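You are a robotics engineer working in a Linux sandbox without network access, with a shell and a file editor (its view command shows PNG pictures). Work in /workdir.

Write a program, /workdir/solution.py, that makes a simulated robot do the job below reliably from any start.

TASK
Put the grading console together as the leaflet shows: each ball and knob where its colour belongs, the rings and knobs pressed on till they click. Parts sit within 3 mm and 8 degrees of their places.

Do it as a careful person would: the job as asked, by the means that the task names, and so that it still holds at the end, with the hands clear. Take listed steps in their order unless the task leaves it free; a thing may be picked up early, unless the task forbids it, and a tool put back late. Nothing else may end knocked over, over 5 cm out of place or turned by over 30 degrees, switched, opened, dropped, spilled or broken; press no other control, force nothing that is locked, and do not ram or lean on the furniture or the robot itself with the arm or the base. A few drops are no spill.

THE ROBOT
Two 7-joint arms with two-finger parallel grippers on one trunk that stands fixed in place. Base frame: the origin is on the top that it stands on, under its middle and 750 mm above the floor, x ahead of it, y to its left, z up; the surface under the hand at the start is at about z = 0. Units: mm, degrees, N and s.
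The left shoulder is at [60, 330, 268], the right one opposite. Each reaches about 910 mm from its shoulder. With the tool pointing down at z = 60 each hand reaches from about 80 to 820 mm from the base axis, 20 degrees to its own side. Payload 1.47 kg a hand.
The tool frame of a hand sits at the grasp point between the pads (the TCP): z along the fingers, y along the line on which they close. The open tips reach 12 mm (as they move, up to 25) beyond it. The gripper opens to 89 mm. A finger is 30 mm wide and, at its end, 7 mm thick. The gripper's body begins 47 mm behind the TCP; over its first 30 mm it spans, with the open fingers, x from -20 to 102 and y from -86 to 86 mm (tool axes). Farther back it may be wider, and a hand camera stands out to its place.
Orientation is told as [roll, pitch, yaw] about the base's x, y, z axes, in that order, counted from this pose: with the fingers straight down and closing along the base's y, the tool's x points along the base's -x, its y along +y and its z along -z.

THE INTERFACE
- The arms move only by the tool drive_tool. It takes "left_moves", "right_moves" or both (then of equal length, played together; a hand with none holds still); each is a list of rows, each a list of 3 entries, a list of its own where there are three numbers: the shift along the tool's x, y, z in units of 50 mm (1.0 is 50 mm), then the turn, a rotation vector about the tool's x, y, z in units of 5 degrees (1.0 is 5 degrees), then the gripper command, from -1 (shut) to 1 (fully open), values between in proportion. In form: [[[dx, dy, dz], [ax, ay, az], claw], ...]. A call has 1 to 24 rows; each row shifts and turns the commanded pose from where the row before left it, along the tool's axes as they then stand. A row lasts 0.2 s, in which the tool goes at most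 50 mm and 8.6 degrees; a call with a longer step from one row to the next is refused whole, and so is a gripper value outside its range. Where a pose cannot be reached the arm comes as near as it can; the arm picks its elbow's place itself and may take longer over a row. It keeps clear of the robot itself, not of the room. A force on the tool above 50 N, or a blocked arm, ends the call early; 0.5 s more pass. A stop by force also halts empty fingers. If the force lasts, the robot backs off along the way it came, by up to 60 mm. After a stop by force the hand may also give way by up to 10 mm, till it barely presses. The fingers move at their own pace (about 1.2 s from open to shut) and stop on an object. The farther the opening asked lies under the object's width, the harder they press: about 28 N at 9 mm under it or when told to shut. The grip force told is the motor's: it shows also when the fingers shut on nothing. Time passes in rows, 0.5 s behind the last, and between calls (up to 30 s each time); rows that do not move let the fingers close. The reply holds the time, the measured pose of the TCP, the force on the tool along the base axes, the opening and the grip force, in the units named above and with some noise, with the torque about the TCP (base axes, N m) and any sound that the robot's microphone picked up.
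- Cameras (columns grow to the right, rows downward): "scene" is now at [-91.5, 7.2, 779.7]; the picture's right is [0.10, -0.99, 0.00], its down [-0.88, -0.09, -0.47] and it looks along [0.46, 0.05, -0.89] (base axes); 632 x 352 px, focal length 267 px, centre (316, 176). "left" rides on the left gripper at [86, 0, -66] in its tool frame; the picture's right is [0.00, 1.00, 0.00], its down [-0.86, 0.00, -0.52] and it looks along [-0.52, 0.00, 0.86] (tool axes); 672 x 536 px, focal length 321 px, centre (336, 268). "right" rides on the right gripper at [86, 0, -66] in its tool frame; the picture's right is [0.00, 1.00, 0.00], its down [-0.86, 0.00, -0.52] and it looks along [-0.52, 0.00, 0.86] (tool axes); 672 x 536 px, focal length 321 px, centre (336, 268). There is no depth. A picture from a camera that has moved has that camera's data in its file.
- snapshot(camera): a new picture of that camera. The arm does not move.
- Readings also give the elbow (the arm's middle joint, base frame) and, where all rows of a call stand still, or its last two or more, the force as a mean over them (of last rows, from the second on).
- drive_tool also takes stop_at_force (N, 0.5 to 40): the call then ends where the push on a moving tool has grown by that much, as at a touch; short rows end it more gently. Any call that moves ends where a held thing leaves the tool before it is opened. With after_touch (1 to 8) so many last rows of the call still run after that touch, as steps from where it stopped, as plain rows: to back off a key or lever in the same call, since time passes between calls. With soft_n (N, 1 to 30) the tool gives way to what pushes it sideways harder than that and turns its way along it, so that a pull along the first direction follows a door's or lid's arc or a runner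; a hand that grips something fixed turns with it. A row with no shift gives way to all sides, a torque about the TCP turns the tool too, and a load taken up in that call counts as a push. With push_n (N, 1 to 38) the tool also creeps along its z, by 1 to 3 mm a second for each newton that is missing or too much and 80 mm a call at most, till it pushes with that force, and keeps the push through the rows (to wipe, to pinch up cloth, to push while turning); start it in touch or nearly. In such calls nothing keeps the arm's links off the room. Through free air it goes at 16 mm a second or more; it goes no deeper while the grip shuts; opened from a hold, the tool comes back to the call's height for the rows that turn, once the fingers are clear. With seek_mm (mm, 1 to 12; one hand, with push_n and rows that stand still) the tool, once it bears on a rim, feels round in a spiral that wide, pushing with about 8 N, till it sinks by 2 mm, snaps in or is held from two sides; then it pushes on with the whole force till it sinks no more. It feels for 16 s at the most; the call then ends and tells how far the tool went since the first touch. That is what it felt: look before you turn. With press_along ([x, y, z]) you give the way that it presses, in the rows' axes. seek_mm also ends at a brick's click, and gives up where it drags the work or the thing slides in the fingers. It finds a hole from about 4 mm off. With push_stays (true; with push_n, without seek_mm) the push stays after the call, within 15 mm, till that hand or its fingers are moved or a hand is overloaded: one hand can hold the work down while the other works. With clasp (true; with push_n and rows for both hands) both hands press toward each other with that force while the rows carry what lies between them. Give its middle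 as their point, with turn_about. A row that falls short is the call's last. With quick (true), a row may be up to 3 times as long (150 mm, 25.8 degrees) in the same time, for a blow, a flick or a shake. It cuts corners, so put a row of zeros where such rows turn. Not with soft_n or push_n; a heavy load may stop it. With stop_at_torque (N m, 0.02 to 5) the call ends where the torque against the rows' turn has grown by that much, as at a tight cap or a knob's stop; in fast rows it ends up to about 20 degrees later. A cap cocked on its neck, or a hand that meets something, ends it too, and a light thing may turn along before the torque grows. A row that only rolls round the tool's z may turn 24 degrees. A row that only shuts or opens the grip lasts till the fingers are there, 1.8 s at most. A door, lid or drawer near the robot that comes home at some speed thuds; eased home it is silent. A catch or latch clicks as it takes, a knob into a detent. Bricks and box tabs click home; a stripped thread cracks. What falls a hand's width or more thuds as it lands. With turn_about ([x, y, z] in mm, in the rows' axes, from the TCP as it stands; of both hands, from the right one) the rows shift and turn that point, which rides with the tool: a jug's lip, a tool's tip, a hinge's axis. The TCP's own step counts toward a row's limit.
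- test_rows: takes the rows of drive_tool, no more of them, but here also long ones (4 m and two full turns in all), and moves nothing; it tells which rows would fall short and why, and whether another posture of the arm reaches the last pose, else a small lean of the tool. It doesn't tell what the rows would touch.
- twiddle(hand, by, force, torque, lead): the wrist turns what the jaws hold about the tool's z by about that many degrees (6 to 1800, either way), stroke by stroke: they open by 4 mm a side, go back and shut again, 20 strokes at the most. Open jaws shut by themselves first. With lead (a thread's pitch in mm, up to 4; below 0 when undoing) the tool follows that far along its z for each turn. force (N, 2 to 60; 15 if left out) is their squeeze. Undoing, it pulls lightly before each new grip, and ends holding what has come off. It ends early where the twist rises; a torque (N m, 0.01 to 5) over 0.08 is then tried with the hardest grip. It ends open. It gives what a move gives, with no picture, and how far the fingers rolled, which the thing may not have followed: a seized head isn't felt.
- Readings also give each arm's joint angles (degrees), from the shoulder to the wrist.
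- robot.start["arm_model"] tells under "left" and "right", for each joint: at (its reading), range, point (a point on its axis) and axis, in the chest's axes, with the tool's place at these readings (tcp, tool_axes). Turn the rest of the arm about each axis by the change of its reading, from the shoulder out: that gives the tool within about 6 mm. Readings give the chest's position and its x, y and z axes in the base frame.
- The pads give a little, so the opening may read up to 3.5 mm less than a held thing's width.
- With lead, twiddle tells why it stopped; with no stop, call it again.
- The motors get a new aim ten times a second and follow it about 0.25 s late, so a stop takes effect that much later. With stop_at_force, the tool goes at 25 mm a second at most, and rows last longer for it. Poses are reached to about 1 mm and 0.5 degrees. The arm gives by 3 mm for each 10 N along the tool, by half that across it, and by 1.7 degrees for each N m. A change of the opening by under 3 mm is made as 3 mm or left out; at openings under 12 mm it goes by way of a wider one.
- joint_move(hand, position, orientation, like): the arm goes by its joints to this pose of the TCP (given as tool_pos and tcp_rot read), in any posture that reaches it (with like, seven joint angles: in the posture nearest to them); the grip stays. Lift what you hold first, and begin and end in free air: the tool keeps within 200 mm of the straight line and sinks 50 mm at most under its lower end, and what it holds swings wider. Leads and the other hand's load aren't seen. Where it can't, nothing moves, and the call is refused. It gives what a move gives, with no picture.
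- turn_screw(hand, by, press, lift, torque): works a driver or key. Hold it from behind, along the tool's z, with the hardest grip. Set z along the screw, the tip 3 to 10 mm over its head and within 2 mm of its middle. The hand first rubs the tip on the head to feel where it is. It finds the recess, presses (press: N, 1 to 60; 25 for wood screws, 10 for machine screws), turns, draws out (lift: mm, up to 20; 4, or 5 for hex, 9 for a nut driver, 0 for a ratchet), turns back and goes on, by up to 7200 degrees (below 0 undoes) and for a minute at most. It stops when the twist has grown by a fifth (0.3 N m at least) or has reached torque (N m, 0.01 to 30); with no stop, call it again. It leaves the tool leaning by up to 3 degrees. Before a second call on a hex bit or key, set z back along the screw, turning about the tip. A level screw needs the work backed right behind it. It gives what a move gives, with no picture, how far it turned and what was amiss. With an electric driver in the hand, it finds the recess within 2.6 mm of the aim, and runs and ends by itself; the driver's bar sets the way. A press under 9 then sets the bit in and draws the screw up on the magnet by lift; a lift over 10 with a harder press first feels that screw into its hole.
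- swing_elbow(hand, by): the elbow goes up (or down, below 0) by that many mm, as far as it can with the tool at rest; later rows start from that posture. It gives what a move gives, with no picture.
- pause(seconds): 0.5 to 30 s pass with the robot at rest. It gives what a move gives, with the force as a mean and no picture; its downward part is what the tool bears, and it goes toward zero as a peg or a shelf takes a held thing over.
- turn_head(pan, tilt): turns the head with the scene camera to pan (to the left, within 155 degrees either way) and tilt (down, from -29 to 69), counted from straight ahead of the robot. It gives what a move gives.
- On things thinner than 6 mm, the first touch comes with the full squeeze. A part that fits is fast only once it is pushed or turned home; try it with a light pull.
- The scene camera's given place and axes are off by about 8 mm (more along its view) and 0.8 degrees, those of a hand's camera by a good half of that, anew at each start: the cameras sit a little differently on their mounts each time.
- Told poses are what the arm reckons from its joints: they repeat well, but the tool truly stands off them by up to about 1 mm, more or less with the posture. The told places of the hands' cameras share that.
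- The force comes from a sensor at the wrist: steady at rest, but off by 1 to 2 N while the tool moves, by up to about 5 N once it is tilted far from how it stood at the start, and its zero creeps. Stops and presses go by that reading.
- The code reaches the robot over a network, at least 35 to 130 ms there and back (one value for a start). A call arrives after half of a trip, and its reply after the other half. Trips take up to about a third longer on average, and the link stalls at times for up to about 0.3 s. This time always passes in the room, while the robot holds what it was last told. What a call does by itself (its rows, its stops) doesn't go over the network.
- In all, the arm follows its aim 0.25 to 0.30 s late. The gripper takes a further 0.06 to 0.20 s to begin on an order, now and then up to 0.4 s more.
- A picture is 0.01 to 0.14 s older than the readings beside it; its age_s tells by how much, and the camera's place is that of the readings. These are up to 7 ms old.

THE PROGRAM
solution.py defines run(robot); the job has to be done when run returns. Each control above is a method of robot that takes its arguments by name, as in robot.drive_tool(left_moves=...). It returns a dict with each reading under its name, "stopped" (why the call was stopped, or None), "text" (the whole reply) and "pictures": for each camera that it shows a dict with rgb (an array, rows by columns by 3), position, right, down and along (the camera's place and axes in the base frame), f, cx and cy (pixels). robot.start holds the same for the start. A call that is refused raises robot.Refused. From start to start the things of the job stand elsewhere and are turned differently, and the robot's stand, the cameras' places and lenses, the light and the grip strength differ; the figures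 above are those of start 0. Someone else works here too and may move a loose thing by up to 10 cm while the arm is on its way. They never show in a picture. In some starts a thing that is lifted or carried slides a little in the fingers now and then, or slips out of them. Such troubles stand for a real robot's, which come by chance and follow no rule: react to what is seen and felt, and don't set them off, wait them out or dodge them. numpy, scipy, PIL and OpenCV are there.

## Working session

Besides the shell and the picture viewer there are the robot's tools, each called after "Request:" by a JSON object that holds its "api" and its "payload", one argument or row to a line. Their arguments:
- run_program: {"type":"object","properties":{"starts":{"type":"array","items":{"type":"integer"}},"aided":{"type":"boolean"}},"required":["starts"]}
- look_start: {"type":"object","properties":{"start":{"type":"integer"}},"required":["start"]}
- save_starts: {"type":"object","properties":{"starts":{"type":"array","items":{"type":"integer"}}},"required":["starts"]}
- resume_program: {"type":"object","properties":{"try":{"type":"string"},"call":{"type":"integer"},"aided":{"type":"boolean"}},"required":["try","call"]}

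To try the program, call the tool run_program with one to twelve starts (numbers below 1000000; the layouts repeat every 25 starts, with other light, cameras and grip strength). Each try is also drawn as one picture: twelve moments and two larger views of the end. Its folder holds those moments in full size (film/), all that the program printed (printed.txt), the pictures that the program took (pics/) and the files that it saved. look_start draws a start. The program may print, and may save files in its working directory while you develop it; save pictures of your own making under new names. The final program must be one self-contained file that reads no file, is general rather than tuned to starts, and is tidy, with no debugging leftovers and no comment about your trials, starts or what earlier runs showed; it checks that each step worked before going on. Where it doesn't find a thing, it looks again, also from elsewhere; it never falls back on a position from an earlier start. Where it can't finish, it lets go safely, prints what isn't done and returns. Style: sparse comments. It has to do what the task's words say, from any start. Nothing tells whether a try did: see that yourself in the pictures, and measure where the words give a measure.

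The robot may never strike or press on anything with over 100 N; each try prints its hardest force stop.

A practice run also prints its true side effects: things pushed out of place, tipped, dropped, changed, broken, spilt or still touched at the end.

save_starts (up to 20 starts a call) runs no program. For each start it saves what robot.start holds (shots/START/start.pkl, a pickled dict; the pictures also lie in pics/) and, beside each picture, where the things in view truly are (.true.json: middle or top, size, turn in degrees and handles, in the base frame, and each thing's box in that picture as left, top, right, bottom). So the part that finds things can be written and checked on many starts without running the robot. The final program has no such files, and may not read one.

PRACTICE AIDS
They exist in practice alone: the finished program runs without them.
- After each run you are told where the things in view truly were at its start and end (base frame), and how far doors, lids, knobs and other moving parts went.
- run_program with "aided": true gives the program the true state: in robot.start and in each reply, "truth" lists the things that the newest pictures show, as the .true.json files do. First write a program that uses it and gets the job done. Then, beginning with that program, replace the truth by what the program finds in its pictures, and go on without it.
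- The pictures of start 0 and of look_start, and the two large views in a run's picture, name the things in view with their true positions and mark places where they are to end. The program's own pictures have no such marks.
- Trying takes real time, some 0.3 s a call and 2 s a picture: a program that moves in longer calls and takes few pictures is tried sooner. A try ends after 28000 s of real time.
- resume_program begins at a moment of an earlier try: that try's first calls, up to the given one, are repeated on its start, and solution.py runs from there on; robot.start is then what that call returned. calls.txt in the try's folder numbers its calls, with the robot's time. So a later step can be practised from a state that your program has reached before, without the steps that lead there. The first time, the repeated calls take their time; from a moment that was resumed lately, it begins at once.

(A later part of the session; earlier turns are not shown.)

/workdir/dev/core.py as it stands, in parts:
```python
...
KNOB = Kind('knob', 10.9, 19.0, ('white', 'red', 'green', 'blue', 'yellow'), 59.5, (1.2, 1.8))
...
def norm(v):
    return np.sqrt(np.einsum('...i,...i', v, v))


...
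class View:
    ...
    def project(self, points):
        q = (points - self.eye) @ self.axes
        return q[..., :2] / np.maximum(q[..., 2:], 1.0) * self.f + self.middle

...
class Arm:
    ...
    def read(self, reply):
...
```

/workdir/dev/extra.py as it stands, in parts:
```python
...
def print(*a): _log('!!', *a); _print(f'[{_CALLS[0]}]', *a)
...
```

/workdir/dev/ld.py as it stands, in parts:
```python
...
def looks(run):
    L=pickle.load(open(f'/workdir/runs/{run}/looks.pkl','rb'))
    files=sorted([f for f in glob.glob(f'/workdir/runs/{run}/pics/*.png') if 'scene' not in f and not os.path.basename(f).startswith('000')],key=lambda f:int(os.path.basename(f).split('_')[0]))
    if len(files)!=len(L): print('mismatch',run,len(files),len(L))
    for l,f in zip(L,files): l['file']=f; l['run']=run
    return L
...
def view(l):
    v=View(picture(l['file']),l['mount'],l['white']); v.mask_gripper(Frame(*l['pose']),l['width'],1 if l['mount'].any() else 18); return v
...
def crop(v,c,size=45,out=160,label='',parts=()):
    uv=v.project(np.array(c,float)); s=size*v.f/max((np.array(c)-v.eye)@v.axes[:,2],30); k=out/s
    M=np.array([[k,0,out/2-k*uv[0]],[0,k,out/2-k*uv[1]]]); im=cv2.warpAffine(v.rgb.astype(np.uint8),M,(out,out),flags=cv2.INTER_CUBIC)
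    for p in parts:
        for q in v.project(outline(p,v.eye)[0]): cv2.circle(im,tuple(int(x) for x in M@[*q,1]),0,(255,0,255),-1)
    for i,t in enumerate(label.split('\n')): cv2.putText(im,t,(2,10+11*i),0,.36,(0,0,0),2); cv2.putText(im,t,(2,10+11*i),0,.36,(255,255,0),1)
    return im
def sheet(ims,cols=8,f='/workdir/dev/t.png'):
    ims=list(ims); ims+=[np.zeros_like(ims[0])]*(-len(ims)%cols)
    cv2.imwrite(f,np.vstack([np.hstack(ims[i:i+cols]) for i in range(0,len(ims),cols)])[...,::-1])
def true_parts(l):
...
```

```bash
cd /workdir; cat src/b_vision.py
```

```text
class View:
    """One picture, with its camera's pose corrected by the mount's error."""

    def __init__(self, picture, mount=np.zeros(6), white=np.ones(3)):
        self.rgb = np.asarray(picture['rgb'], np.float32)
        u, _, vt = np.linalg.svd(np.array([picture['right'], picture['down'], picture['along']], float).T)
        self.told = np.array(picture['position'], float), u @ vt
        self.f, self.middle = picture['f'], np.array([picture['cx'], picture['cy']]) - 0.5
        self.white = white
        self.remount(mount)
        self.free = np.zeros(self.rgb.shape[:2], np.float32)
        self.free[3:-3, 3:-3] = 1
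        self.smooth = cv2.GaussianBlur(self.rgb, (0, 0), 0.8)
        self.tensor = gradient_tensor(self.smooth)
        self.grain = 1.0 + 2.0 * np.sqrt(np.median(self.tensor[..., 0] + self.tensor[..., 2]))

    def remount(self, mount):
        position, axes = self.told
        self.eye, self.axes = position + axes @ mount[:3], axes @ turn(mount[3:])

    def mask(self, corners, margin):
        """Leaves out what lies behind a convex thing."""
        cover = np.zeros(self.free.shape, np.uint8)
        cv2.fillConvexPoly(cover, cv2.convexHull(np.round(self.project(corners)).astype(np.int32)), 1)
        self.free[cv2.dilate(cover, np.ones((2 * margin + 1,) * 2, np.uint8)) > 0] = 0

    def mask_gripper(self, pose, width, margin):
        for box in gripper_boxes(width):
            self.mask(pose.to_base(list(product(*box.T))), margin)

    def project(self, points):
        q = (points - self.eye) @ self.axes
        return q[..., :2] / np.maximum(q[..., 2:], 1.0) * self.f + self.middle

    def on_plane(self, uv, z):
        ray = np.concatenate([(uv - self.middle) / self.f, np.ones_like(uv[..., :1])], -1) @ self.axes.T
        return self.eye + ray * (z - self.eye[2]) / ray[..., 2:]

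    def sees(self, points):
        return sample(self.free, self.project(points)) > 0.5

    def colour(self, points):
        """The median colour at these points, the light's cast taken out."""
        seen = points[self.sees(points)]
        return np.median(sample(self.smooth, self.project(seen)), 0) / self.white if len(seen) else np.ones(3)

    def from_above(self, middle, z, half, step):
        span = np.arange(-half, half, step)
        points = np.stack(np.meshgrid(middle[0] + span, middle[1] + span, [z], indexing='ij'), -1)[:, :, 0]
        uv = self.project(points)
        return points, sample(self.smooth, uv), sample(self.free, uv)


def sample(image, uv, mode=cv2.INTER_LINEAR):
    uv = np.clip(uv, -50, 2000).astype(np.float32)
    if uv.ndim == 2:
        return cv2.remap(image, uv[None], None, mode)[0]
    return cv2.remap(image, uv, None, mode)


def gradient_tensor(image):
    """The products of the gradients, with changes of hue counting more than those of brightness."""
    image = cv2.transform(image, 3 * np.eye(3) - 2 / 3)
    gx, gy = (cv2.Scharr(image, cv2.CV_32F, i, 1 - i, scale=1 / 32) for i in (1, 0))
    return np.dstack([np.einsum('ijk,ijk->ij', a, b) for a, b in ((gx, gx), (gx, gy), (gy, gy))])


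def colour_name(rgb, names):
    """The first name is the one for no colour."""
    hue, saturation, _ = cv2.cvtColor(np.float32([[rgb / max(rgb.max(), 1e-6)]]), cv2.COLOR_RGB2HSV)[0, 0]
    if saturation < 0.27:
        return names[0]
    name = min(names[1:], key=lambda n: abs(wrap(hue - HUES[n])), default=None)
    return name if name and abs(wrap(hue - HUES[name])) < 35 else None


def outline(part, eye):
    """The part's visible edges as points, tangents and weights."""
    kind, centre, axis = part.kind, part.centre, part.axis
    sight = eye - centre
    if kind is BALL:
        radial, tangent = circle(unit(sight), 48)
        sine = kind.radius / norm(sight)
        return centre + kind.radius * (sine * unit(sight) + np.sqrt(1 - sine ** 2) * radial), tangent, np.ones(48)
    radial, tangent = circle(axis, 48 if kind is RING else 32)
    r, h, (inset, c) = kind.radius, kind.height / 2, kind.chamfer
    bevel = c * radial + inset * axis
    rims = [(r, -h, -axis, radial, 0.4), (r, h - c, radial, bevel, 0.15), (r - inset, h, bevel, axis, 0.4)]
    rims += [(bore, side * h, side * axis, side * axis, 1.0) for bore, side in zip(kind.bores, (1, -1))]
    pieces = []
    for radius, height, below, above, crease in rims:
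        points = centre + radius * radial + height * axis
        faces = sum((((eye - points) * normal).sum(1) > 0).astype(int) for normal in (below, above))
        pieces.append((points[faces > 0], tangent[faces > 0], np.where(faces == 1, 1.0, crease)[faces > 0]))
    across = sight - (sight @ axis) * axis
    if norm(across) > 1.2 * r:
        sine = r / norm(across)
        count = int(kind.height / 2.2 * norm(across) / norm(sight))
        heights = np.linspace(-h, h - c, count + 2)[1:-1, None]
        for side in (-1, 1):
            out = sine * unit(across) + side * np.sqrt(1 - sine ** 2) * cross(axis, unit(across))
            pieces.append((centre + r * out + heights * axis, np.tile(axis, (count, 1)), np.ones(count)))
    return [np.concatenate(column) for column in zip(*pieces)]


class Edges:
    """The picture's edges (or bright lines) across a model's points."""
    STEP = 0.5

    def __init__(self, view, points, tangents, reach, lines=False):
        self.uv = view.project(points)
        along = unit(view.project(points + 0.2 * tangents) - self.uv)
        self.normal = along[:, ::-1] * [1, -1]
        q = (points - view.eye) @ view.axes
        pull = np.c_[self.normal, -(self.normal * q[:, :2]).sum(1) / q[:, 2]] * view.f / q[:, 2:]
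        self.pull = pull @ view.axes.T
        self.span = np.arange(-np.ceil(reach), np.ceil(reach) + 0.1, self.STEP)
        track = self.uv[:, None] + self.span[:, None] * self.normal[:, None]
        if lines:
            grey = sample(view.smooth, track, cv2.INTER_CUBIC).mean(2)
            sides = np.pad(grey, ((0, 0), (6, 6)), 'edge')
            strength = grey
            contrast = np.maximum(grey - np.maximum(sides[:, :-12], sides[:, 12:]), 0)
            quality = contrast ** 2 / (contrast ** 2 + (3 * view.grain) ** 2)
        else:
            xx, xy, yy = np.moveaxis(sample(view.tensor, track, cv2.INTER_CUBIC), 2, 0)
            nx, ny = self.normal.T[..., None]
            total = np.maximum(xx + yy, 1e-6)
            across = np.clip(nx * nx * xx + 2 * nx * ny * xy + ny * ny * yy, 1e-6, total)
            strength = np.sqrt(across)
            quality = np.maximum(5 * across - 4 * total, 0) / (total + view.grain ** 2)
            quality *= np.sqrt(strength / cv2.dilate(strength, np.ones((1, 13), np.uint8)))
        before, here, after = strength[:, :-2], strength[:, 1:-1], strength[:, 2:]
        quality = quality[:, 1:-1] * ((here > before) & (here >= after))
        offset = self.span[1:-1] + self.STEP * 0.5 * (after - before) / np.maximum(2 * here - before - after, 1e-6)
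        best = np.argsort(-quality, 1)[:, :3 + int(reach / 4)]
        self.quality = np.take_along_axis(quality, best, 1)
        self.offset = np.take_along_axis(np.clip(offset, -99, 99), best, 1)

    def nearest(self, shift, blur):
        """For each point, moved across by shift, the best edge's offset and how well it fits."""
        fit = self.quality * np.exp(-0.5 * ((self.offset - shift[:, None]) / blur) ** 2)
        rows, best = np.arange(len(fit)), fit.argmax(1)
        return self.offset[rows, best], fit[rows, best]

    def search(self, slopes, weights, ranges):
        """The best step on a grid; slopes are pixels across for each unit of each freedom."""
        ranges = np.asarray(ranges, float)
        counts = np.ceil(ranges * np.sqrt((slopes ** 2).mean(0)) / 0.8)
        coarse = max(1.0, (np.prod(2 * counts + 1) / 8000) ** (1 / max(1, np.count_nonzero(counts))))
        grid = np.stack(np.meshgrid(*[np.linspace(-r, r, 2 * int(np.ceil(n / coarse)) + 1)
                                      for r, n in zip(ranges, counts)]), -1).reshape(-1, len(ranges))
        apart = (self.span[:, None] - self.offset[:, None]) / coarse
        table = (self.quality[:, None] * np.exp(-0.5 * apart ** 2)).max(2) * weights[:, None]
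        cells = np.clip(np.rint((grid @ slopes.T - self.span[0]) / self.STEP), 0, len(self.span) - 1).astype(int)
        votes = table[np.arange(len(table)), cells].sum(1)
        return grid[np.argmax(votes * (1 - 0.02 * ((grid / np.maximum(ranges, 1e-6)) ** 2).sum(1)))]

    def polish(self, slopes, weights, step, stiffness, pulled_to):
        for blur in (1.6, 1.2, 0.9, 0.8):
            offset, fit = self.nearest(slopes @ step, blur)
            weighted = slopes.T * (weights * fit)
            step = np.linalg.solve(weighted @ slopes + np.diag(stiffness), weighted @ offset + stiffness * pulled_to)
        return step, weights @ self.nearest(slopes @ step, 0.9)[1] / weights.sum()


def freedom(shift=None, about=None, reach=0.0, sway=10.0):
    """One way that a part may move in a fit: searched within reach, held back beyond about sway."""
    return np.r_[np.zeros(3) if shift is None else shift, np.zeros(3) if about is None else about, reach, sway]


def fit_part(view, part, freedoms, bench=None):
    """Moves the part till its outline lies on the picture's edges, and scores the match."""
    freedoms = np.array(freedoms)
    shifts, abouts, ranges = freedoms[:, :3], freedoms[:, 3:6], freedoms[:, 6]
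    stiffness, gone = 1 / freedoms[:, 7] ** 2, np.zeros(len(freedoms))
    for first in (True, False):
        points, tangents, weights = outline(part, view.eye)
        seen = view.sees(points)
        if bench and not first:
            seen &= ~bench.hides(points + 2 * UP, view.eye)
        share = weights[seen].sum() / weights.sum()
        if share < 0.4:
            return replace(part, score=0.0)
        points, tangents, weights = points[seen], tangents[seen], weights[seen]
        distance = norm(part.centre - view.eye)
        scale = view.f / max((part.centre - view.eye) @ view.axes[:, 2], 30)
        edges = Edges(view, points, tangents, 4 + first * 1.4 * scale * (ranges * norm(shifts)).max())
        slopes = edges.pull @ shifts.T + cross(points - part.centre, edges.pull) @ np.radians(abouts.T)
        step = edges.search(slopes, weights, ranges) if first else np.zeros(len(freedoms))
        step, score = edges.polish(slopes, weights, step, stiffness, -gone)
        gone += step
        part = replace(part, centre=part.centre + step @ shifts, axis=turn(step @ abouts) @ part.axis,
                       score=score * min(1.0, 0.45 + 0.65 * share), distance=distance)
        if score < 0.25:
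            break
    return part


def slide(reach):
    return [freedom(shift=level(a), reach=reach) for a in (0.0, 90.0)]


def fit_resting(view, part, reach, bench):
    """Fits a part that lies on something, so that its height is known."""
    freedoms = slide(reach)
    if part.lying:
        freedoms.append(freedom(about=UP, reach=15, sway=30))
    if part.kind is RING and abs(part.axis[2]) < 0.999:
        freedoms += [freedom(about=level(a), sway=1.5) for a in (0.0, 90.0)] + [freedom(shift=UP, sway=0.2)]
    return fit_part(view, part, freedoms, bench)


def name_colour(view, part):
    if part.kind is RING:
        spots = part.centre + RING.height / 2 * UP + 24 * circle(part.axis, 24)[0]
    else:
        sight = unit(view.eye - part.centre)
        shares = (0.2, 0.4, 0.55) if part.kind is BALL else (0.25, 0.5, 0.7)
        spots = part.centre + np.concatenate([s * part.kind.radius * circle(sight, 12)[0] for s in shares])
    return colour_name(view.colour(spots), part.kind.colours)


def bore_contrast(view, part):
    """How plainly the knob's end that faces the camera shows a hole (0: not at all)."""
    out = part.axis * np.sign((view.eye - part.centre) @ part.axis)
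    face, radial = part.centre + out * KNOB.height / 2, circle(out, 12)[0]
    middles = face + np.r_[[np.zeros(3)], radial[::2], 2 * radial][:, None]
    hole, rim = (sample(view.smooth, view.project(middles + r * radial)).sum(2) for r in (1.4, 5.5))
    return max(0.0, ((np.percentile(rim, 38, axis=1) - hole.mean(1)) / (np.median(rim, 1) + 20)).max())


@lru_cache(maxsize=None)
def circle_kernels(radii):
    size = int(max(radii)) + 6
    y, x = np.mgrid[-size:size + 1, -size:size + 1]
    bands = [np.exp(-0.5 * ((np.hypot(x, y) - radius) / 1.8) ** 2) for radius in radii]
    band = np.mean([band / band.sum() for band in bands], 0)
    return [np.float32(band * f(2 * np.arctan2(y, x))) for f in (np.cos, np.sin)]


def peaks(points, answer, least):
    top = (answer == cv2.dilate(answer, np.ones((11, 11), np.uint8))) & (answer > least)
    return points[top][np.argsort(-answer[top])]


def round_spots(view, middle, z, half, radii):
    """Where round outlines with these radii may lie at this height."""
    points, image, free = view.from_above(middle, z, half, 1.0)
    xx, xy, yy = np.moveaxis(gradient_tensor(image), 2, 0)
    damp = cv2.erode(free, np.ones((3, 3), np.uint8)) / (xx + yy + (1.5 * view.grain) ** 2)
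    fields = np.float32((xx - yy) * damp), np.float32(2 * xy * damp)
    answer = sum(cv2.filter2D(f, -1, k, borderType=cv2.BORDER_CONSTANT) for f, k in zip(fields, circle_kernels(radii)))
    return peaks(points, answer * (free > 0.5), 0.14)


def contrast(rgb, other):
    """How much a colour stands out from another, by its hue or by being brighter."""
    ratio = np.log((rgb + 12) / (other + 12))
    brighter = ratio.mean(-1, keepdims=True)
    return norm(ratio - brighter) + 0.6 * np.maximum(brighter[..., 0], 0)


def small_spots(view, middle, z, half):
    """Where a patch of a knob's size stands out from what lies round it."""
    points, image, free = view.from_above(middle, z, half, 2.0)
    image = cv2.GaussianBlur(image, (0, 0), 1.5)
    sides = [np.where(np.roll(free, shift, (0, 1)) > 0.5, contrast(image, np.roll(image, shift, (0, 1))), 0.3)
             for shift in np.rint(12 * level(np.arange(0, 360, 45))[:, :2]).astype(int)]
    return peaks(points, cv2.GaussianBlur(np.float32(np.sort(sides, 0)[1] * (free > 0.5)), (0, 0), 2.5), 0.07)


def guesses(view, bench, kind, spot):
    """The ways a part could lie so that it shows at this spot."""
    uv = view.project(spot)
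    for floor in (PLATE_TOP,) if spot[2] > PLATE_TOP else (0.0, BOARD_TOP):
        if kind is RING:
            top = flat = view.on_plane(uv, floor + kind.height)
            for _ in range(2):
                ring = bench.resting_ring(top[:2])
                top = view.on_plane(uv, ring.centre[2] + kind.height / 2)
            yield bench.resting_ring((top - ring.axis * kind.height / 2)[:2])
            if bench.floor(flat) == floor and ring.axis[2] < 0.999:
                yield Part(RING, flat - UP * kind.height / 2)
            continue
        centre = view.on_plane(uv, floor + kind.radius)
        if floor in bench.floor(centre + 8 * level(np.arange(0, 360, 45))):
            yield Part(kind, view.on_plane(uv, floor + kind.height / 2))
            if kind is KNOB:
                yield from (Part(kind, centre, level(float(yaw))) for yaw in range(0, 180, 30))


def plausible(view, bench, part):
    """Whether a part can lie there, and is more than the look of something on the kit."""
    if bench.wall_gap(part.centre) < 0.3 * part.kind.height or bench.table_margin(part.centre) < 0:
        return False
    if part.kind is RING:
        top = view.project(part.centre + RING.height / 2 * UP)
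        return part.score > 0.62 or all(norm(bench.frame.to_local(view.on_plane(top, z))[:2] - circles).min() > 12
                                        for circles, z in ((SOCKETS, PLATE_TOP), (BALL_RESTS, BOARD_TOP + 4)))
    floor = part.centre[2] - part.half_height
    floors = bench.floor(part.centre + (2 if floor > 5 else 6) * level(np.arange(0, 360, 45)))
    if not ((abs(floors - floor) < 2).any() if floor > 5 else (floors == 0).all()):
        return False
    radial = part.kind.radius * circle(unit(view.eye - part.centre), 16)[0]
    if part.kind is BALL and floor < PLATE_TOP - 2:
        middle, rim = (view.colour(part.centre + share * radial).sum() for share in (0.3, 0.75))
        return 0.6 < rim / middle < 1.5
    around = sample(view.smooth, view.project(part.centre + 2.1 * radial))
    return np.percentile(contrast(view.colour(part.centre + 0.5 * radial) * view.white, around), 25) > 0.07


def part_at(view, bench, kind, spot):
    """The best match for a part of this kind that shows at about this spot, or None."""
    def best_of(parts, reach):
        fits = sorted((fit_resting(view, part, reach, bench) for part in parts), key=lambda p: -p.score)
        return next((p for p in fits if p.score > 0.25 and plausible(view, bench, p)), None)

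    def both_ways(parts):
        return parts + [part.flipped() for part in parts if kind is RING or part.lying]

    first = list(guesses(view, bench, kind, spot))
    best = best_of(both_ways(first) if kind is RING else first, 11.0 if kind is BALL else 8.0)
    if best and kind is KNOB:
        others = list(guesses(view, bench, kind, best.centre)) if best.score < 0.6 else []
        best = best_of(both_ways([best] + others), 3.0)
    colour = best and name_colour(view, best)
    return replace(best, colour=colour) if colour else None


def find_parts(view, bench):
    """All the loose parts that this picture shows."""
    ahead, half = view.on_plane(view.middle - [0, 60], 0.0), min(330, int(1.1 * view.eye[2]))
    searches = [(RING, 11, partial(round_spots, radii=(17.5, 20.0, 28.5))),
                (BALL, 20, partial(round_spots, radii=(21.0,))), (KNOB, 10, small_spots)]
    found = []
    for (kind, height, search), floor in product(searches, (6.0, PLATE_TOP)):
        spots = search(view, ahead, floor + height, half)
        if len(spots):
            off_console = box_gap(bench.frame.to_local(spots) * [1, 1, 0] + UP, BODY)
            keep = off_console < 8 if floor == PLATE_TOP else off_console > 0
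            spots = spots[keep & (bench.table_margin(spots) > 0) & ~bench.hides(spots + 8 * UP, view.eye)]
        for spot in spots[:14]:
            known = bench.fitted() + [part for part in found if part.score > 0.6]
            if not any(norm(p.centre - view.on_plane(view.project(spot), p.centre[2])) < 0.8 * p.spread
                       and (kind is not RING or p.kind is RING) for p in known):
                found += filter(None, [part_at(view, bench, kind, spot)])
    kept = bench.fitted()
    for part in sorted(found, key=lambda p: -p.score):
        if not any(part.overlaps(other) for other in kept):
            kept.append(part)
    return [part for part in kept if part.score > 0.45 + 0.06 * (part.colour == part.kind.colours[0])]


def fit_held(view, tool, held):
    """The held part in the tool's frame; only a clearly better match counts as a slide in the fingers."""
    x, y, z = tool.axes.T

    def fit(guess, sway, reach):
        freedoms = [freedom(shift=x, reach=reach, sway=sway), freedom(shift=z, reach=reach, sway=sway ** 2 + 0.2),
                    freedom(shift=y, reach=1.5, sway=2)]
        if held.kind is not BALL:
            freedoms += [freedom(about=y, reach=1.5 * reach, sway=3 * sway), freedom(about=x, sway=1.0)]
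        return tool.part_to_local(fit_part(view, tool.part_to_base(guess), freedoms))

    near = fit(held, 0.5, 2.5)
    if near.score > 0.6:
        return near
    pitches = (0,) if held.kind is BALL else (0, -22, 22, -45, 45) + (180,) * (held.kind is RING)
    far = max((fit(replace(held, centre=held.centre + sink * UP, axis=turn([0, pitch, 0]) @ held.axis), 2.0, 7)
               for pitch, sink in product(pitches, (0, 9))), key=lambda p: p.score)
    return far if far.score > max(0.45, near.score + 0.14) else near if near.score > 0.3 else held


def fit_seated(view, part):
    freedoms = slide(5.0) + [freedom(shift=UP, reach=2, sway=1.5)]
    if part.kind is not BALL:
        freedoms += [freedom(about=level(a), sway=3) for a in (0.0, 90.0)]
    return fit_part(view, part, freedoms)


def is_seated(view, part, expected):
    if part.kind is BALL:
        cap = expected.centre + 17 * UP + 8 * circle(UP, 12)[0]
        plate = expected.centre + 2 * UP + 38 * circle(UP, 12)[0]
        colour = view.colour(cap)
        return colour_name(colour, BALL.colours) == expected.colour and colour.max() > 0.8 * view.colour(plate).max()
    return (part.score > 0.35 and norm((part.centre - expected.centre)[:2]) < 3.8 and part.axis[2] > 0.99
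            and name_colour(view, part) == expected.colour)


def console_guesses(view):
    """Frames where a dark plate of the console's size lies on something lighter, the likeliest first."""
    points, image, free = view.from_above((350, 0), 35, 520, 5.0)
    light = np.log(image.mean(2) + 10)
    light[free < 0.5] = np.median(light[free > 0.5])
    offsets = 5.0 * np.stack(np.mgrid[-45:46, -45:46, 0:1], -1)[:, :, 0]
    yaws, scores = np.arange(-90, 90, 5), []
    for yaw in yaws:
        local = Frame.flat(0, 0, yaw).to_local(offsets)
        score = 0
        for (i, silhouette), side in product(((0, 98), (1, 173)), (-1, 1)):
            out, beside = side * local[..., i] - silhouette, abs(local[..., 1 - i]) < BODY[1, 1 - i]
            outer, inner = (beside & (abs(out - middle) < 12) for middle in (12, -12))
            score = score + np.tanh(2 * cv2.filter2D(light, -1, np.float32(outer / outer.sum() - inner / inner.sum())))
        scores.append(score * (norm(points[..., :2]) < 680))
    best, turned = np.max(scores, 0), yaws[np.argmax(scores, 0)]
    peaks = (best == cv2.dilate(best, np.ones((21, 21), np.uint8))) & (best > 1.7)
    found = sorted(zip(-best[peaks], *points[peaks].T[:2], turned[peaks]))
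    return [Frame.flat(x, y, yaw + 180 * (level(yaw)[:2] @ (x, y) < 0)) for _, x, y, yaw in found[:2]]


def console_marks(bench):
    """Circles that show where the console is: the printed ones, or else the edges of the rings."""
    ringed = [seat.spot for seat in bench.seats if seat.kind is RING and seat.filled]
    top = RING.seated + RING.height / 2
    marks = [(spot, PLATE_TOP, 30.0) for spot in SOCKETS if spot not in ringed]
    printed = bool(marks)
    marks = marks or [(spot, top, r) for spot in ringed for r in (RING.bores[0], RING.radius - RING.chamfer[0])]
    radial, tangent = circle(UP, 48)
    points = np.concatenate([np.array([*spot, z]) + r * radial for spot, z, r in marks])
    return points, np.tile(tangent, (len(marks), 1)), printed


def console_edges(view, bench, frame, reach):
    local, tangents, printed = console_marks(bench)
    seen = view.sees(frame.to_base(local))
    if seen.sum() < 30:
        return None, None
    points = frame.to_base(local[seen])
    scale = view.f / ((points - view.eye) @ view.axes[:, 2]).min()
    return local[seen], Edges(view, points, tangents[seen] @ frame.axes.T, 6 + 1.6 * scale * reach, printed)


def fit_console(view, bench, reach):
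    """The console's frame as this picture has it, and how well it matches."""
    frame, score, gone = bench.frame, 0.0, np.zeros(4)
    stiffness = 1 / (np.array([2, 2, 2, 0.05]) * reach) ** 2
    for span in [reach / 3 ** i for i in range(3) if reach / 3 ** i > 3] + [0]:
        local, edges = console_edges(view, bench, frame, span)
        if edges is None:
            return frame, 0.0
        slopes = np.c_[edges.pull, np.radians(cross(local @ frame.axes.T, edges.pull)[:, 2])]
        weights = np.ones(len(local))
        step = edges.search(slopes, weights, span * np.array([1, 1, 0.2, 0.12]))
        step, score = edges.polish(slopes, weights, step, stiffness, -gone)
        gone += step
        frame = Frame(frame.origin + step[:3], turn(step[3] * UP) @ frame.axes)
    return frame, score


def calibrate(sightings, bench):
    """The camera's mount and the console's frame that agree best with these (view, frame) pairs."""
    marks = []
    for view, frame in sightings:
        local, edges = console_edges(view, bench, frame, 0)
        offset, fit = edges.nearest(np.zeros(len(local)), 1.5)
        marks.append((view, local, edges.uv + offset[:, None] * edges.normal, edges.normal * fit[:, None]))

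    def misfit(x):
        errors = [x[:3] / 5.0, x[3:6] / 0.45]
        for view, local, uv, normal in marks:
            view.remount(x[:6])
            errors.append(((view.project(Frame.flat(*x[6:]).to_base(local)) - uv) * normal).sum(1) * 0.6)
        return np.concatenate(errors)

    start = np.r_[np.zeros(6), bench.frame.origin[:2], bench.frame.yaw]
    x = least_squares(misfit, start, loss='soft_l1').x
    misfit(x)
    return x[:6], Frame.flat(*x[6:])


def light_cast(views, frame):
    """The colour that the grey plate takes on in these pictures."""
    plate = frame.to_base([(x, y, PLATE_TOP) for x in (8, 16, 24) for y in range(-150, 151, 10)])
    colour = np.median([view.colour(plate) for view in views], 0) / PLATE_TINT
    return colour / colour.mean()
```

```bash
cd /workdir; cat dev/extra.py dev/ld.py dev/dbg.py dev/lg.sh dev/ed.py; ls runs/011_start221 | head; ls runs/011_start221/pics | wc -l
```

```text
import pickle as _pk, time as _tm, traceback as _tb, copy as _cp, sys as _sys
_LOG, _LOOKS, _JOB = [], [], []
def _r(v, n=1): return np.round(np.asarray(v, float), n).tolist()
def _p(p): return f'{p.colour} {p.kind.name} {_r(p.centre)} {_r(p.axis, 2)} s{p.score:.2f}'
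def _d(p): return dict(kind=p.kind.name, centre=p.centre.copy(), axis=p.axis.copy(), colour=p.colour, score=p.score, distance=p.distance)
def _log(*a): _LOG.append(' '.join(map(str, a)))
_print = print
def print(*a): _log('!!', *a); _print(f'[{_CALLS[0]}]', *a)
_CALLS = [0]; _TRUTH = [None]; _T0 = _tm.time()
class _Abort(Exception): pass
class _Spy:
    def __init__(s, robot): s._r = robot; s.start = robot.start; s.Refused = robot.Refused
    def __getattr__(s, n):
        def f(**k):
            if _CALLS[0] > 520 or sum(l.startswith('!!') for l in _LOG) > 13: raise _Abort()
            r = getattr(s._r, n)(**k); _CALLS[0] += 1
            if n == 'snapshot': _TRUTH[0] = r.get('truth')
            h = k.get('hand') or ('left' if 'left_moves' in k else 'right' if 'right_moves' in k else None)
            if h:
                _log(f' {_CALLS[0]} t{r["clock"]} {n[:5]} {h[0]}', {a: b for a, b in k.items() if a in ('stop_at_force', 'seek_mm')} or '', r[h + '_tool_pos'], r[h + '_tcp_rot'], 'F', r[h + '_ft_force'], 'w', r[h + '_grip_width'],
                     _r(r[h + '_joint angles'], 0) if n == 'joint_move' else '', (r['stopped'] or '')[:110], r.get('heard', ''))
            return r
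        return f
def _look(self, f=Arm.look):
    v = f(self); b = _JOB[0].bench; why = _sys._getframe(1).f_code.co_name
    if why == 'look_at': why = _sys._getframe(2).f_code.co_name
    _LOOKS.append(dict(call=_CALLS[0], arm=self.name, why=why, pose=(self.pose.origin, self.pose.axes), width=float(self.width), mount=self.mount, white=self.white,
                       frame=(*b.frame.origin[:2], b.frame.yaw), parts=[_d(p) for p in b.parts], filled=[s.filled for s in b.seats], held=self.held and _d(self.held), truth=_TRUTH[0]))
    _log(f' {_CALLS[0]} LOOK {why}'); return v
Arm.look = _look
def _wrap(name, show):
    f = globals()[name]
    def g(*a):
        t = _tm.process_time(); r = f(*a); _log('   ', name, show(r, *a), f'{_tm.process_time() - t:.1f}s'); return r
    globals()[name] = g
#AID
_wrap('find_parts', lambda r, *a: ' | '.join(map(_p, r)))
_wrap('fit_held', lambda r, v, t, h: f'{_p(h)} -> {_p(r)}')
_wrap('fit_seated', lambda r, v, e: f'{_r(r.centre - e.centre)} {_p(r)}')
_wrap('fit_console', lambda r, v, b, s: f'{_r(r[0].origin - b.frame.origin, 2)} {r[0].yaw - b.frame.yaw:.2f} s{r[1]:.2f}')
_wrap('calibrate', lambda r, *a: f'{_r(r[0], 2)} {_r(r[1].origin, 2)} {r[1].yaw:.2f}')
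_wrap('bore_contrast', lambda r, *a: f'{r:.3f}')
def _go(self, plan, f=Job.go):
    if plan: _log('  PLAN', _sys._getframe(1).f_code.co_name, plan.arm.name, f'cost {plan.cost:.1f}', _r(plan.pose.origin), _r(plan.joints, 0), plan.width, _p(plan.held) if plan.held else '')
    f(self, plan)
Job.go = _go
def _complete(self, seat, f=Job.complete): _log('====', seat); f(self, seat)
Job.complete = _complete
def _init(self, robot, f=Job.__init__): _JOB[:] = [self]; f(self, robot)
Job.__init__ = _init
def run(robot, f=run):
    t = _tm.time(), _tm.process_time()
    try: f(_Spy(robot))
    except _Abort: _print('ABORTED')
    except Exception: _print(_tb.format_exc()[-1200:])
    finally:
        open('log.txt', 'w').write('\n'.join(_LOG)); _pk.dump(_LOOKS, open('looks.pkl', 'wb'))
        _print(f'calls {_CALLS[0]} looks {len(_LOOKS)} seeks {sum("seek_mm" in l for l in _LOG)} real {_tm.time() - t[0]:.0f} cpu {_tm.process_time() - t[1]:.0f}')
import os; os.environ['OMP_NUM_THREADS']=os.environ['OPENBLAS_NUM_THREADS']='1'
import sys,pickle,json,glob,time; sys.path.insert(0,'/workdir/dev')
from core import *
import core
cv2.setNumThreads(1)
KINDS=dict(ball=BALL,ring=RING,knob=KNOB)
def part(d): return Part(KINDS[d['kind']],d['centre'].copy(),d['axis'].copy(),d['colour'],d['score'],d['distance'])
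def looks(run):
    L=pickle.load(open(f'/workdir/runs/{run}/looks.pkl','rb'))
    files=sorted([f for f in glob.glob(f'/workdir/runs/{run}/pics/*.png') if 'scene' not in f and not os.path.basename(f).startswith('000')],key=lambda f:int(os.path.basename(f).split('_')[0]))
    if len(files)!=len(L): print('mismatch',run,len(files),len(L))
    for l,f in zip(L,files): l['file']=f; l['run']=run
    return L
def picture(f):
    j=json.load(open(f[:-4]+'.json')); j['rgb']=cv2.imread(f)[...,::-1].copy(); return j
def view(l):
    v=View(picture(l['file']),l['mount'],l['white']); v.mask_gripper(Frame(*l['pose']),l['width'],1 if l['mount'].any() else 18); return v
def bench(l):
    b=Bench([(60,330,268),(60,-330,268)]); b.frame=Frame.flat(*l['frame']); b.parts=[part(p) for p in l['parts']]
    if l['filled']:
        b.seats=([Seat(BALL, c, s) for c, s in zip(BALL_ORDER, SOCKETS)]+[Seat(RING, 'silver', s) for s in SOCKETS]+[Seat(KNOB, c, s) for c, s in zip(KNOB_ORDER, SHAFTS)])
        for s,f in zip(b.seats,l['filled']): s.filled=f
    return b
def crop(v,c,size=45,out=160,label='',parts=()):
    uv=v.project(np.array(c,float)); s=size*v.f/max((np.array(c)-v.eye)@v.axes[:,2],30); k=out/s
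    M=np.array([[k,0,out/2-k*uv[0]],[0,k,out/2-k*uv[1]]]); im=cv2.warpAffine(v.rgb.astype(np.uint8),M,(out,out),flags=cv2.INTER_CUBIC)
    for p in parts:
        for q in v.project(outline(p,v.eye)[0]): cv2.circle(im,tuple(int(x) for x in M@[*q,1]),0,(255,0,255),-1)
    for i,t in enumerate(label.split('\n')): cv2.putText(im,t,(2,10+11*i),0,.36,(0,0,0),2); cv2.putText(im,t,(2,10+11*i),0,.36,(255,255,0),1)
    return im
def sheet(ims,cols=8,f='/workdir/dev/t.png'):
    ims=list(ims); ims+=[np.zeros_like(ims[0])]*(-len(ims)%cols)
    cv2.imwrite(f,np.vstack([np.hstack(ims[i:i+cols]) for i in range(0,len(ims),cols)])[...,::-1])
def true_parts(l):
    T=l['truth']; T=T['things'] if isinstance(T,dict) else T; out=[]
    for t in T:
        n,c=t['name'],np.array(t['centre'],float)
        k=RING if 'ring' in n else BALL if 'trackball' in n else KNOB if 'knob' in n else None
        if k is None: continue
        p=Part(k,c,colour='silver' if k is RING else n.split()[0]); p.tilt=t['tilt']; p.yaw=t['yaw']; p.box=t.get('box')
        if k is KNOB and 50<t['tilt']<130: p.axis=level(t['yaw']+90.)
        out.append(p)
    return out
def runs(pat): return sorted(os.path.basename(r) for r in glob.glob('/workdir/runs/'+pat))
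exec(open('/workdir/dev/ld.py').read())
ims=[]
for a in sys.argv[1:]:
    run,call,col,kind=a.split(':'); run=run if '_' in run else '010_start'+run
    l=[l for l in looks(run) if l['call']==int(call)][0]; v=view(l); b=bench(l); K=KINDS[kind]
    for p in true_parts(l):
        if p.colour!=col or p.kind is not K: continue
        ahead, half = v.on_plane(v.middle - [0, 60], 0.0), min(330, int(1.1 * v.eye[2]))
        z=6+{BALL:20,RING:11,KNOB:10}[K]
        S=small_spots(v,ahead,z,half) if K is KNOB else round_spots(v,ahead,z,half,(21.,) if K is BALL else (17.5,20.,28.5))
        d=norm(S-v.on_plane(v.project(p.centre),z)); i=d.argmin()
        q=fit_resting(v,p,3,b); r=part_at(v,b,K,S[i])
        print(a,p.centre,'spot',i,round(d[i],1),'hidden',b.hides(S[i:i+1]+8*UP,v.eye),'true fit %.2f'%q.score,np.round(q.centre,1),plausible(v,b,q),name_colour(v,q),'part_at',r and (np.round(r.centre),r.axis.round(2),round(r.score,2)),'local',b.frame.to_local(p.centre).round(),'half',half,ahead.round())
        ims.append(crop(v,p.centre,70,300,a,[q]))
sheet(ims,4)
#!/bin/bash
# usage: lg.sh run range [keep find_parts]
sed -n "$2" runs/$1/log.txt | { [ -n "$3" ] && cat || grep -v 'find_parts'; } | sed 's/stopped in row \([0-9]*\).*was asked; the commanded pose[ a-z]*/STOP\1/; s/\[-\?0.0, -\?0.0, 1.0\]/UP/g; s/\[-\?0.0, -\?0.0, -1.0\]/DN/g; s/{.stop_at_force.: \([0-9]*\)}/f\1/; s/\.0\([],]\)/\1/g; s/, /,/g; s/ 0.0s$//' | cut -c1-${4:-170}
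def sub(f,a,b,n=1):
    s=open(f).read(); assert s.count(a)>=1,(f,a); open(f,'w').write(s.replace(a,b) if n==0 else s.replace(a,b,n))
def between(f,a,b,new):
    s=open(f).read(); i=s.index(a); j=s.index(b,i) if b else len(s); open(f,'w').write(s[:i]+new+s[j:])
g,v,c,d,e=['/workdir/src/'+n for n in ('a_geometry.py','b_vision.py','c_arm.py','d_plan.py','e_job.py')]
calls.txt
film
film.png
log.txt
looks.pkl
pics
printed.txt
solution.py
320
```

```bash
cd /workdir; cat runs/011_start221/printed.txt; grep -n '====' runs/011_start221/log.txt; grep -n 'joint r' runs/011_start221/log.txt | sed 's/, /,/g; s/F \[[^]]*\]//' | cut -c1-150 | head -70
```

```text
[270] white knob at y = -128 on the console: it is nowhere to be seen
[307] white knob at y = -128 on the console: it is not where it was
[367] white knob at y = -128 on the console: it is nowhere to be seen
[414] white knob at y = -128 on the console: it is not where it was
[418] white knob at y = -128 on the console: it is not where it was
[478] white knob at y = -128 on the console: it is nowhere to be seen
[479] Not done: white knob at y = -128 on the console
calls 479 looks 156 seeks 0 real 2573 cpu 278
55:==== blue ball at y = 108 on the console
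79:==== grey ball at y = 0 on the console
102:==== orange ball at y = -108 on the console
126:==== silver ring at y = 108 on the console
153:==== silver ring at y = 0 on the console
181:==== silver ring at y = -108 on the console
208:==== red knob at y = 128 on the console
237:==== green knob at y = 64 on the console
266:==== blue knob at y = 0 on the console
294:==== yellow knob at y = -64 on the console
323:==== white knob at y = -128 on the console
443:==== white knob at y = -128 on the console
623:==== white knob at y = -128 on the console
2: 2 t4.6 joint r  [253.6,-545.2,308.1] [0.0,-0.1,-91.6]  w 88.8 [-44.0,-38.0,-2.0,137.0,-2.0,81.0,-135.0]  
35: 20 t46.3 joint r  [361.3,126.4,257.4] [0.0,17.9,-59.9]  w 88.8 [48.0,9.0,3.0,104.0,19.0,62.0,-78.0]  
39: 22 t51.2 joint r  [272.4,159.3,127.6] [-0.2,18.0,-159.8]  w 88.8 [69.0,13.0,1.0,123.0,-24.0,35.0,68.0]  
43: 24 t54.0 joint r  [319.6,240.7,147.7] [-0.1,17.9,100.0]  w 88.8 [70.0,53.0,-2.0,49.0,-8.0,93.0,149.0]  
48: 26 t57.0 joint r  [176.7,-29.7,220.9] [0.0,17.8,99.8]  w 88.8 [76.0,-15.0,-2.0,132.0,-8.0,79.0,157.0]  
52: 28 t62.1 joint r  [398.0,-30.4,220.7] [0.1,17.8,80.0]  w 88.8 [46.0,9.0,0.0,106.0,-10.0,80.0,150.0]  
57: 30 t68.9 joint r  [254.6,-545.4,307.5] [0.2,0.2,-8.0]  w 88.8 [-49.0,-37.0,1.0,136.0,0.0,81.0,140.0]  
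354: 229 t411.3 joint r  [334.6,-266.9,220.2] [0.1,18.0,60.1]  w 88.8 [22.0,-25.0,-0.0,141.0,-11.0,78.0,146.0]  
358: 231 t415.4 joint r  [254.3,-545.6,308.3] [0.2,-0.3,-0.8]  w 88.8 [-48.0,-37.0,-0.0,136.0,0.0,81.0,133.0]  
364: 235 t424.2 joint r  [573.8,-265.7,220.5] [-0.2,17.8,60.1]  w 88.8 [14.0,19.0,-1.0,93.0,-13.0,80.0,136.0]  
368: 237 t429.3 joint r  [254.2,-545.3,308.0] [0.1,-0.2,5.0]  w 88.8 [-48.0,-38.0,0.0,137.0,0.0,81.0,127.0]  
421: 266 t495.8 joint r  [295.3,-334.9,172.0] [0.1,-11.7,60.1]  w 88.8 [-12.0,-53.0,1.0,168.0,14.0,62.0,102.0]  
425: 268 t498.3 joint r  [254.5,-546.0,308.3] [0.0,0.0,13.5]  w 88.8 [-48.0,-37.0,0.0,136.0,0.0,81.0,118.0]  
474: 288 t542.8 joint r  [314.5,-259.6,220.8] [-0.2,18.1,80.1]  w 88.8 [27.0,-33.0,0.0,147.0,-14.0,77.0,132.0]  
478: 290 t547.0 joint r  [254.4,-545.5,307.8] [0.1,-0.1,16.9]  w 88.8 [-48.0,-37.0,0.0,136.0,0.0,81.0,115.0]  
484: 294 t554.9 joint r  [553.9,-258.9,220.3] [-0.2,18.1,80.0]  w 88.8 [15.0,12.0,0.0,104.0,-17.0,73.0,122.0]  
488: 296 t559.8 joint r  [254.7,-545.8,307.8] [0.0,0.1,24.0]  w 88.8 [-48.0,-37.0,0.0,137.0,0.0,81.0,108.0]  
548: 327 t639.6 joint r  [554.7,-258.6,220.4] [-0.1,18.0,80.0]  w 88.8 [16.0,12.0,-0.0,104.0,-17.0,73.0,122.0]  
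552: 329 t643.9 joint r  [314.1,-260.0,220.5] [-0.2,18.0,80.0]  w 88.8 [27.0,-33.0,0.0,147.0,-14.0,77.0,132.0]  
556: 331 t649.4 joint r  [32.7,-163.2,220.8] [0.0,18.0,-80.1]  w 88.8 [97.0,-97.0,1.0,175.0,2.0,84.0,-3.0]  
560: 333 t655.7 joint r  [254.2,-545.1,307.6] [-0.2,0.0,132.6]  w 88.8 [-48.0,-37.0,0.0,137.0,0.0,81.0,-1.0]  
590: 349 t691.0 joint r  [618.8,-114.3,172.3] [-0.1,-12.0,80.2]  w 88.8 [17.0,23.0,1.0,97.0,12.0,54.0,111.0]  
594: 351 t694.2 joint r  [618.8,-114.0,292.8] [-0.2,-12.0,80.2]  w 88.8 [17.0,19.0,1.0,83.0,11.0,72.0,114.0]  
595: 352 t696.1 joint r  [182.9,168.4,172.6] [-0.3,-12.0,140.1]  w 88.8 [73.0,8.0,-0.0,118.0,14.0,50.0,103.0]  
599: 354 t700.6 joint r  [253.4,-545.6,307.8] [0.1,-0.2,15.9]  w 88.8 [-48.0,-38.0,-0.0,137.0,0.0,81.0,116.0]  
619: 366 t722.9 joint r  [535.1,-333.2,171.8] [0.2,-11.5,59.8]  w 88.8 [-5.0,2.0,0.0,126.0,14.0,48.0,107.0]  
625: 368 t726.4 joint r  [254.6,-545.3,307.9] [-0.2,0.0,12.5]  w 88.8 [-48.0,-38.0,0.0,137.0,0.0,81.0,120.0]  
655: 384 t761.6 joint r  [307.8,-260.4,220.4] [-0.1,18.0,80.0]  w 88.8 [27.0,-34.0,1.0,148.0,-14.0,77.0,132.0]  
659: 386 t766.0 joint r  [254.3,-545.8,308.0] [0.0,0.1,16.3]  w 88.8 [-48.0,-37.0,0.0,136.0,0.0,81.0,116.0]  
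665: 390 t774.2 joint r  [546.2,-263.1,220.6] [0.0,18.0,79.8]  w 88.8 [15.0,10.0,0.0,106.0,-17.0,73.0,122.0]  
669: 392 t779.1 joint r  [254.6,-545.2,308.1] [0.0,0.1,24.0]  w 88.8 [-48.0,-37.0,0.0,136.0,0.0,81.0,108.0]  
759: 438 t886.8 joint r  [553.8,-258.8,220.2] [0.0,17.9,80.0]  w 88.8 [16.0,12.0,-1.0,104.0,-17.0,73.0,121.0]  
763: 440 t891.4 joint r  [314.8,-259.6,220.2] [0.1,17.9,80.0]  w 88.8 [27.0,-32.0,0.0,147.0,-14.0,77.0,132.0]  
767: 442 t896.9 joint r  [33.4,-162.3,220.7] [0.0,18.3,-79.7]  w 88.8 [97.0,-98.0,1.0,175.0,2.0,84.0,-3.0]  
771: 444 t902.7 joint r  [254.4,-545.5,307.6] [0.0,-0.2,133.4]  w 88.8 [-48.0,-37.0,0.0,136.0,0.0,81.0,-2.0]  
801: 460 t939.9 joint r  [619.4,-114.0,172.5] [0.0,-12.0,80.1]  w 88.8 [18.0,24.0,-0.0,97.0,13.0,55.0,110.0]  
805: 462 t944.0 joint r  [619.2,-114.0,292.8] [-0.1,-12.0,80.2]  w 88.8 [18.0,20.0,-1.0,83.0,11.0,72.0,114.0]  
806: 463 t945.9 joint r  [182.0,168.3,172.2] [-0.1,-11.8,140.2]  w 88.8 [73.0,8.0,-0.0,118.0,14.0,50.0,103.0]  
810: 465 t950.5 joint r  [253.8,-545.3,307.8] [0.0,0.0,15.9]  w 88.8 [-48.0,-38.0,0.0,137.0,0.0,81.0,116.0]  
830: 477 t971.5 joint r  [535.4,-332.9,171.9] [0.3,-11.7,60.1]  w 88.8 [-6.0,2.0,2.0,126.0,14.0,48.0,106.0]  
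834: 479 t974.0 joint r  [253.0,-545.6,307.6] [0.0,-0.5,12.5]  w 88.8 [-48.0,-38.0,0.0,137.0,0.0,81.0,119.0]  
```

```bash
cd /workdir; cat > dev/t1.py <<'E'
exec(open('/workdir/dev/ld.py').read())
L=looks('011_start221'); ims=[]
print(L[-1]['frame'])
for l in L:
    T=[p for p in true_parts(l) if p.kind is KNOB and p.colour=='white']
    if T:
        v=view(l); p=T[0]
        print(l['call'],l['arm'],l['why'],p.centre.round(),p.tilt,v.eye.round(),round(norm(v.eye-p.centre)), v.project(p.centre).round())
        ims.append(crop(v,p.centre,70,160,str(l['call'])))
sheet(ims[:40],8)
E
python3 dev/t1.py | head -60
```

```text
(np.float64(359.7586712038666), np.float64(178.74214819478092), np.float64(-0.3793805254758699))
6 left find_console [471. 143.  21.] 0 [330. 181. 348.] 358 [462. 253.]
8 left calibrate_hand [471. 143.  21.] 0 [325. 182. 218.] 249 [88. 74.]
10 left calibrate_hand [471. 143.  21.] 0 [323. 181. 238.] 266 [110.  88.]
12 left get_ready [471. 143.  21.] 0 [185. 447. 308.] 506 [ 640. -434.]
14 left get_ready [471. 143.  21.] 0 [385. 451. 308.] 430 [ 454. -290.]
16 left get_ready [471. 143.  21.] 0 [168. 184. 308.] 420 [ 36. 320.]
18 left get_ready [471. 143.  21.] 0 [447. 185. 308.] 291 [296. 150.]
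21 right calibrate_hand [471. 143.  21.] 0 [330. 179. 347.] 357 [434. 291.]
23 right calibrate_hand [471. 143.  21.] 0 [331. 179. 217.] 244 [499. -47.]
25 right calibrate_hand [471. 143.  21.] 0 [330. 179. 238.] 261 [120.  92.]
27 right get_ready [471. 143.  21.] 0 [183. -89. 310.] 469 [ 10. 374.]
29 right get_ready [471. 143.  21.] 0 [383. -89. 309.] 380 [289. 428.]
33 left line_up [471. 143.  21.] 0 [309. 412. 175.] 350 [2418. -923.]
39 left check_grip [471. 143.  21.] 0 [251. 292. 198.] 320 [151. 385.]
45 left secure [471. 143.  21.] 0 [247. 292. 220.] 334 [164. 366.]
48 left line_up [471. 143.  21.] 0 [309. 448. 195.] 387 [-786. -332.]
54 left check_grip [471. 143.  21.] 0 [249. 184. 196.] 286 [282. 391.]
60 left secure [471. 143.  21.] 0 [247. 185. 220.] 302 [286. 368.]
63 left line_up [471. 143.  21.] 0 [404. 421. 195.] 335 [-797. -732.]
69 left check_grip [471. 143.  21.] 0 [248.  75. 195.] 291 [413. 391.]
76 left secure [471. 143.  21.] 0 [248.  76. 219.] 306 [406. 368.]
79 left line_up [471. 143.  21.] 0 [ 191. -102.  180.] 405 [734. 392.]
85 left check_grip [471. 143.  21.] 0 [247. 292. 181.] 313 [139. 409.]
91 left secure [471. 143.  21.] 0 [247. 291. 191.] 318 [147. 396.]
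98 left line_up [471. 143.  21.] 0 [212. -26. 181.] 348 [-25124. -45698.]
104 left check_grip [471. 143.  21.] 0 [266. 249. 180.] 280 [420. 406.]
111 left secure [471. 143.  21.] 0 [275. 242. 191.] 278 [419. 384.]
118 left line_up [471. 143.  21.] 0 [ 379. -115.  211.] 334 [ 648. -327.]
124 left check_grip [471. 143.  21.] 0 [292. 146. 181.] 240 [596. 263.]
130 left secure [471. 143.  21.] 0 [292. 146. 190.] 246 [585. 254.]
137 left line_up [471. 143.  21.] 0 [135. 181. 185.] 376 [995. 165.]
143 left check_grip [471. 143.  21.] 0 [323. 334. 186.] 293 [135. 373.]
150 left secure [471. 143.  21.] 0 [323. 333. 200.] 300 [146. 360.]
157 left line_up [471. 143.  21.] 0 [114. 481. 208.] 526 [-63. 608.]
163 left check_grip [471. 143.  21.] 0 [348. 281. 207.] 263 [248. 431.]
170 left secure [471. 143.  21.] 0 [333. 289. 200.] 269 [259. 360.]
177 left line_up [471. 143.  21.] 0 [333. 232. 190.] 236 [ 718. -615.]
183 left check_grip [471. 143.  21.] 0 [316. 184. 189.] 232 [272. 334.]
189 left secure [471. 143.  21.] 0 [321. 184. 200.] 237 [273. 319.]
196 left line_up [471. 143.  21.] 0 [160.  69. 186.] 360 [601. 406.]
202 left check_grip [471. 143.  21.] 0 [322. 120. 185.] 223 [365. 331.]
209 left secure [471. 143.  21.] 0 [321. 120. 200.] 234 [363. 319.]
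215 left find [471. 143.  21.] 0 [185. 452. 308.] 509 [-157. -191.]
217 left find [471. 143.  21.] 0 [386. 454. 308.] 432 [   8. -140.]
219 left find [471. 143.  21.] 0 [173. 183. 309.] 416 [296. 476.]
221 left find [471. 143.  21.] 0 [452. 185. 308.] 291 [280. 197.]
223 left find [471. 143.  21.] 0 [192. -87. 308.] 462 [440. 505.]
225 left find [471. 143.  21.] 0 [390. -86. 308.] 376 [454. 402.]
227 left find [471. 143.  21.] 0 [ 59. 675. 308.] 731 [911. 437.]
245 left find [471. 143.  21.] 0 [ 619. -100.  308.] 404 [158. 416.]
249 left find [471. 143.  21.] 0 [619. 458. 309.] 452 [466. 490.]
253 left find [471. 143.  21.] 0 [448. 545. 218.] 449 [522. 362.]
257 left find [471. 143.  21.] 0 [557. 215. 219.] 227 [390. 181.]
270 left find [471. 143.  21.] 0 [320. 790. 218.] 693 [481. 444.]
272 left inspect [471. 143.  21.] 0 [359. 177. 285.] 289 [380.  35.]
280 left find [471. 143.  21.] 0 [453. 178. 308.] 289 [370. 218.]
284 left find [471. 143.  21.] 0 [388. -92. 308.] 380 [ 44. 196.]
304 left find [471. 143.  21.] 0 [620. -99. 308.] 404 [160. 415.]
307 left line_up [471. 143.  21.] 0 [391. 146. 186.] 184 [326. 238.]
```

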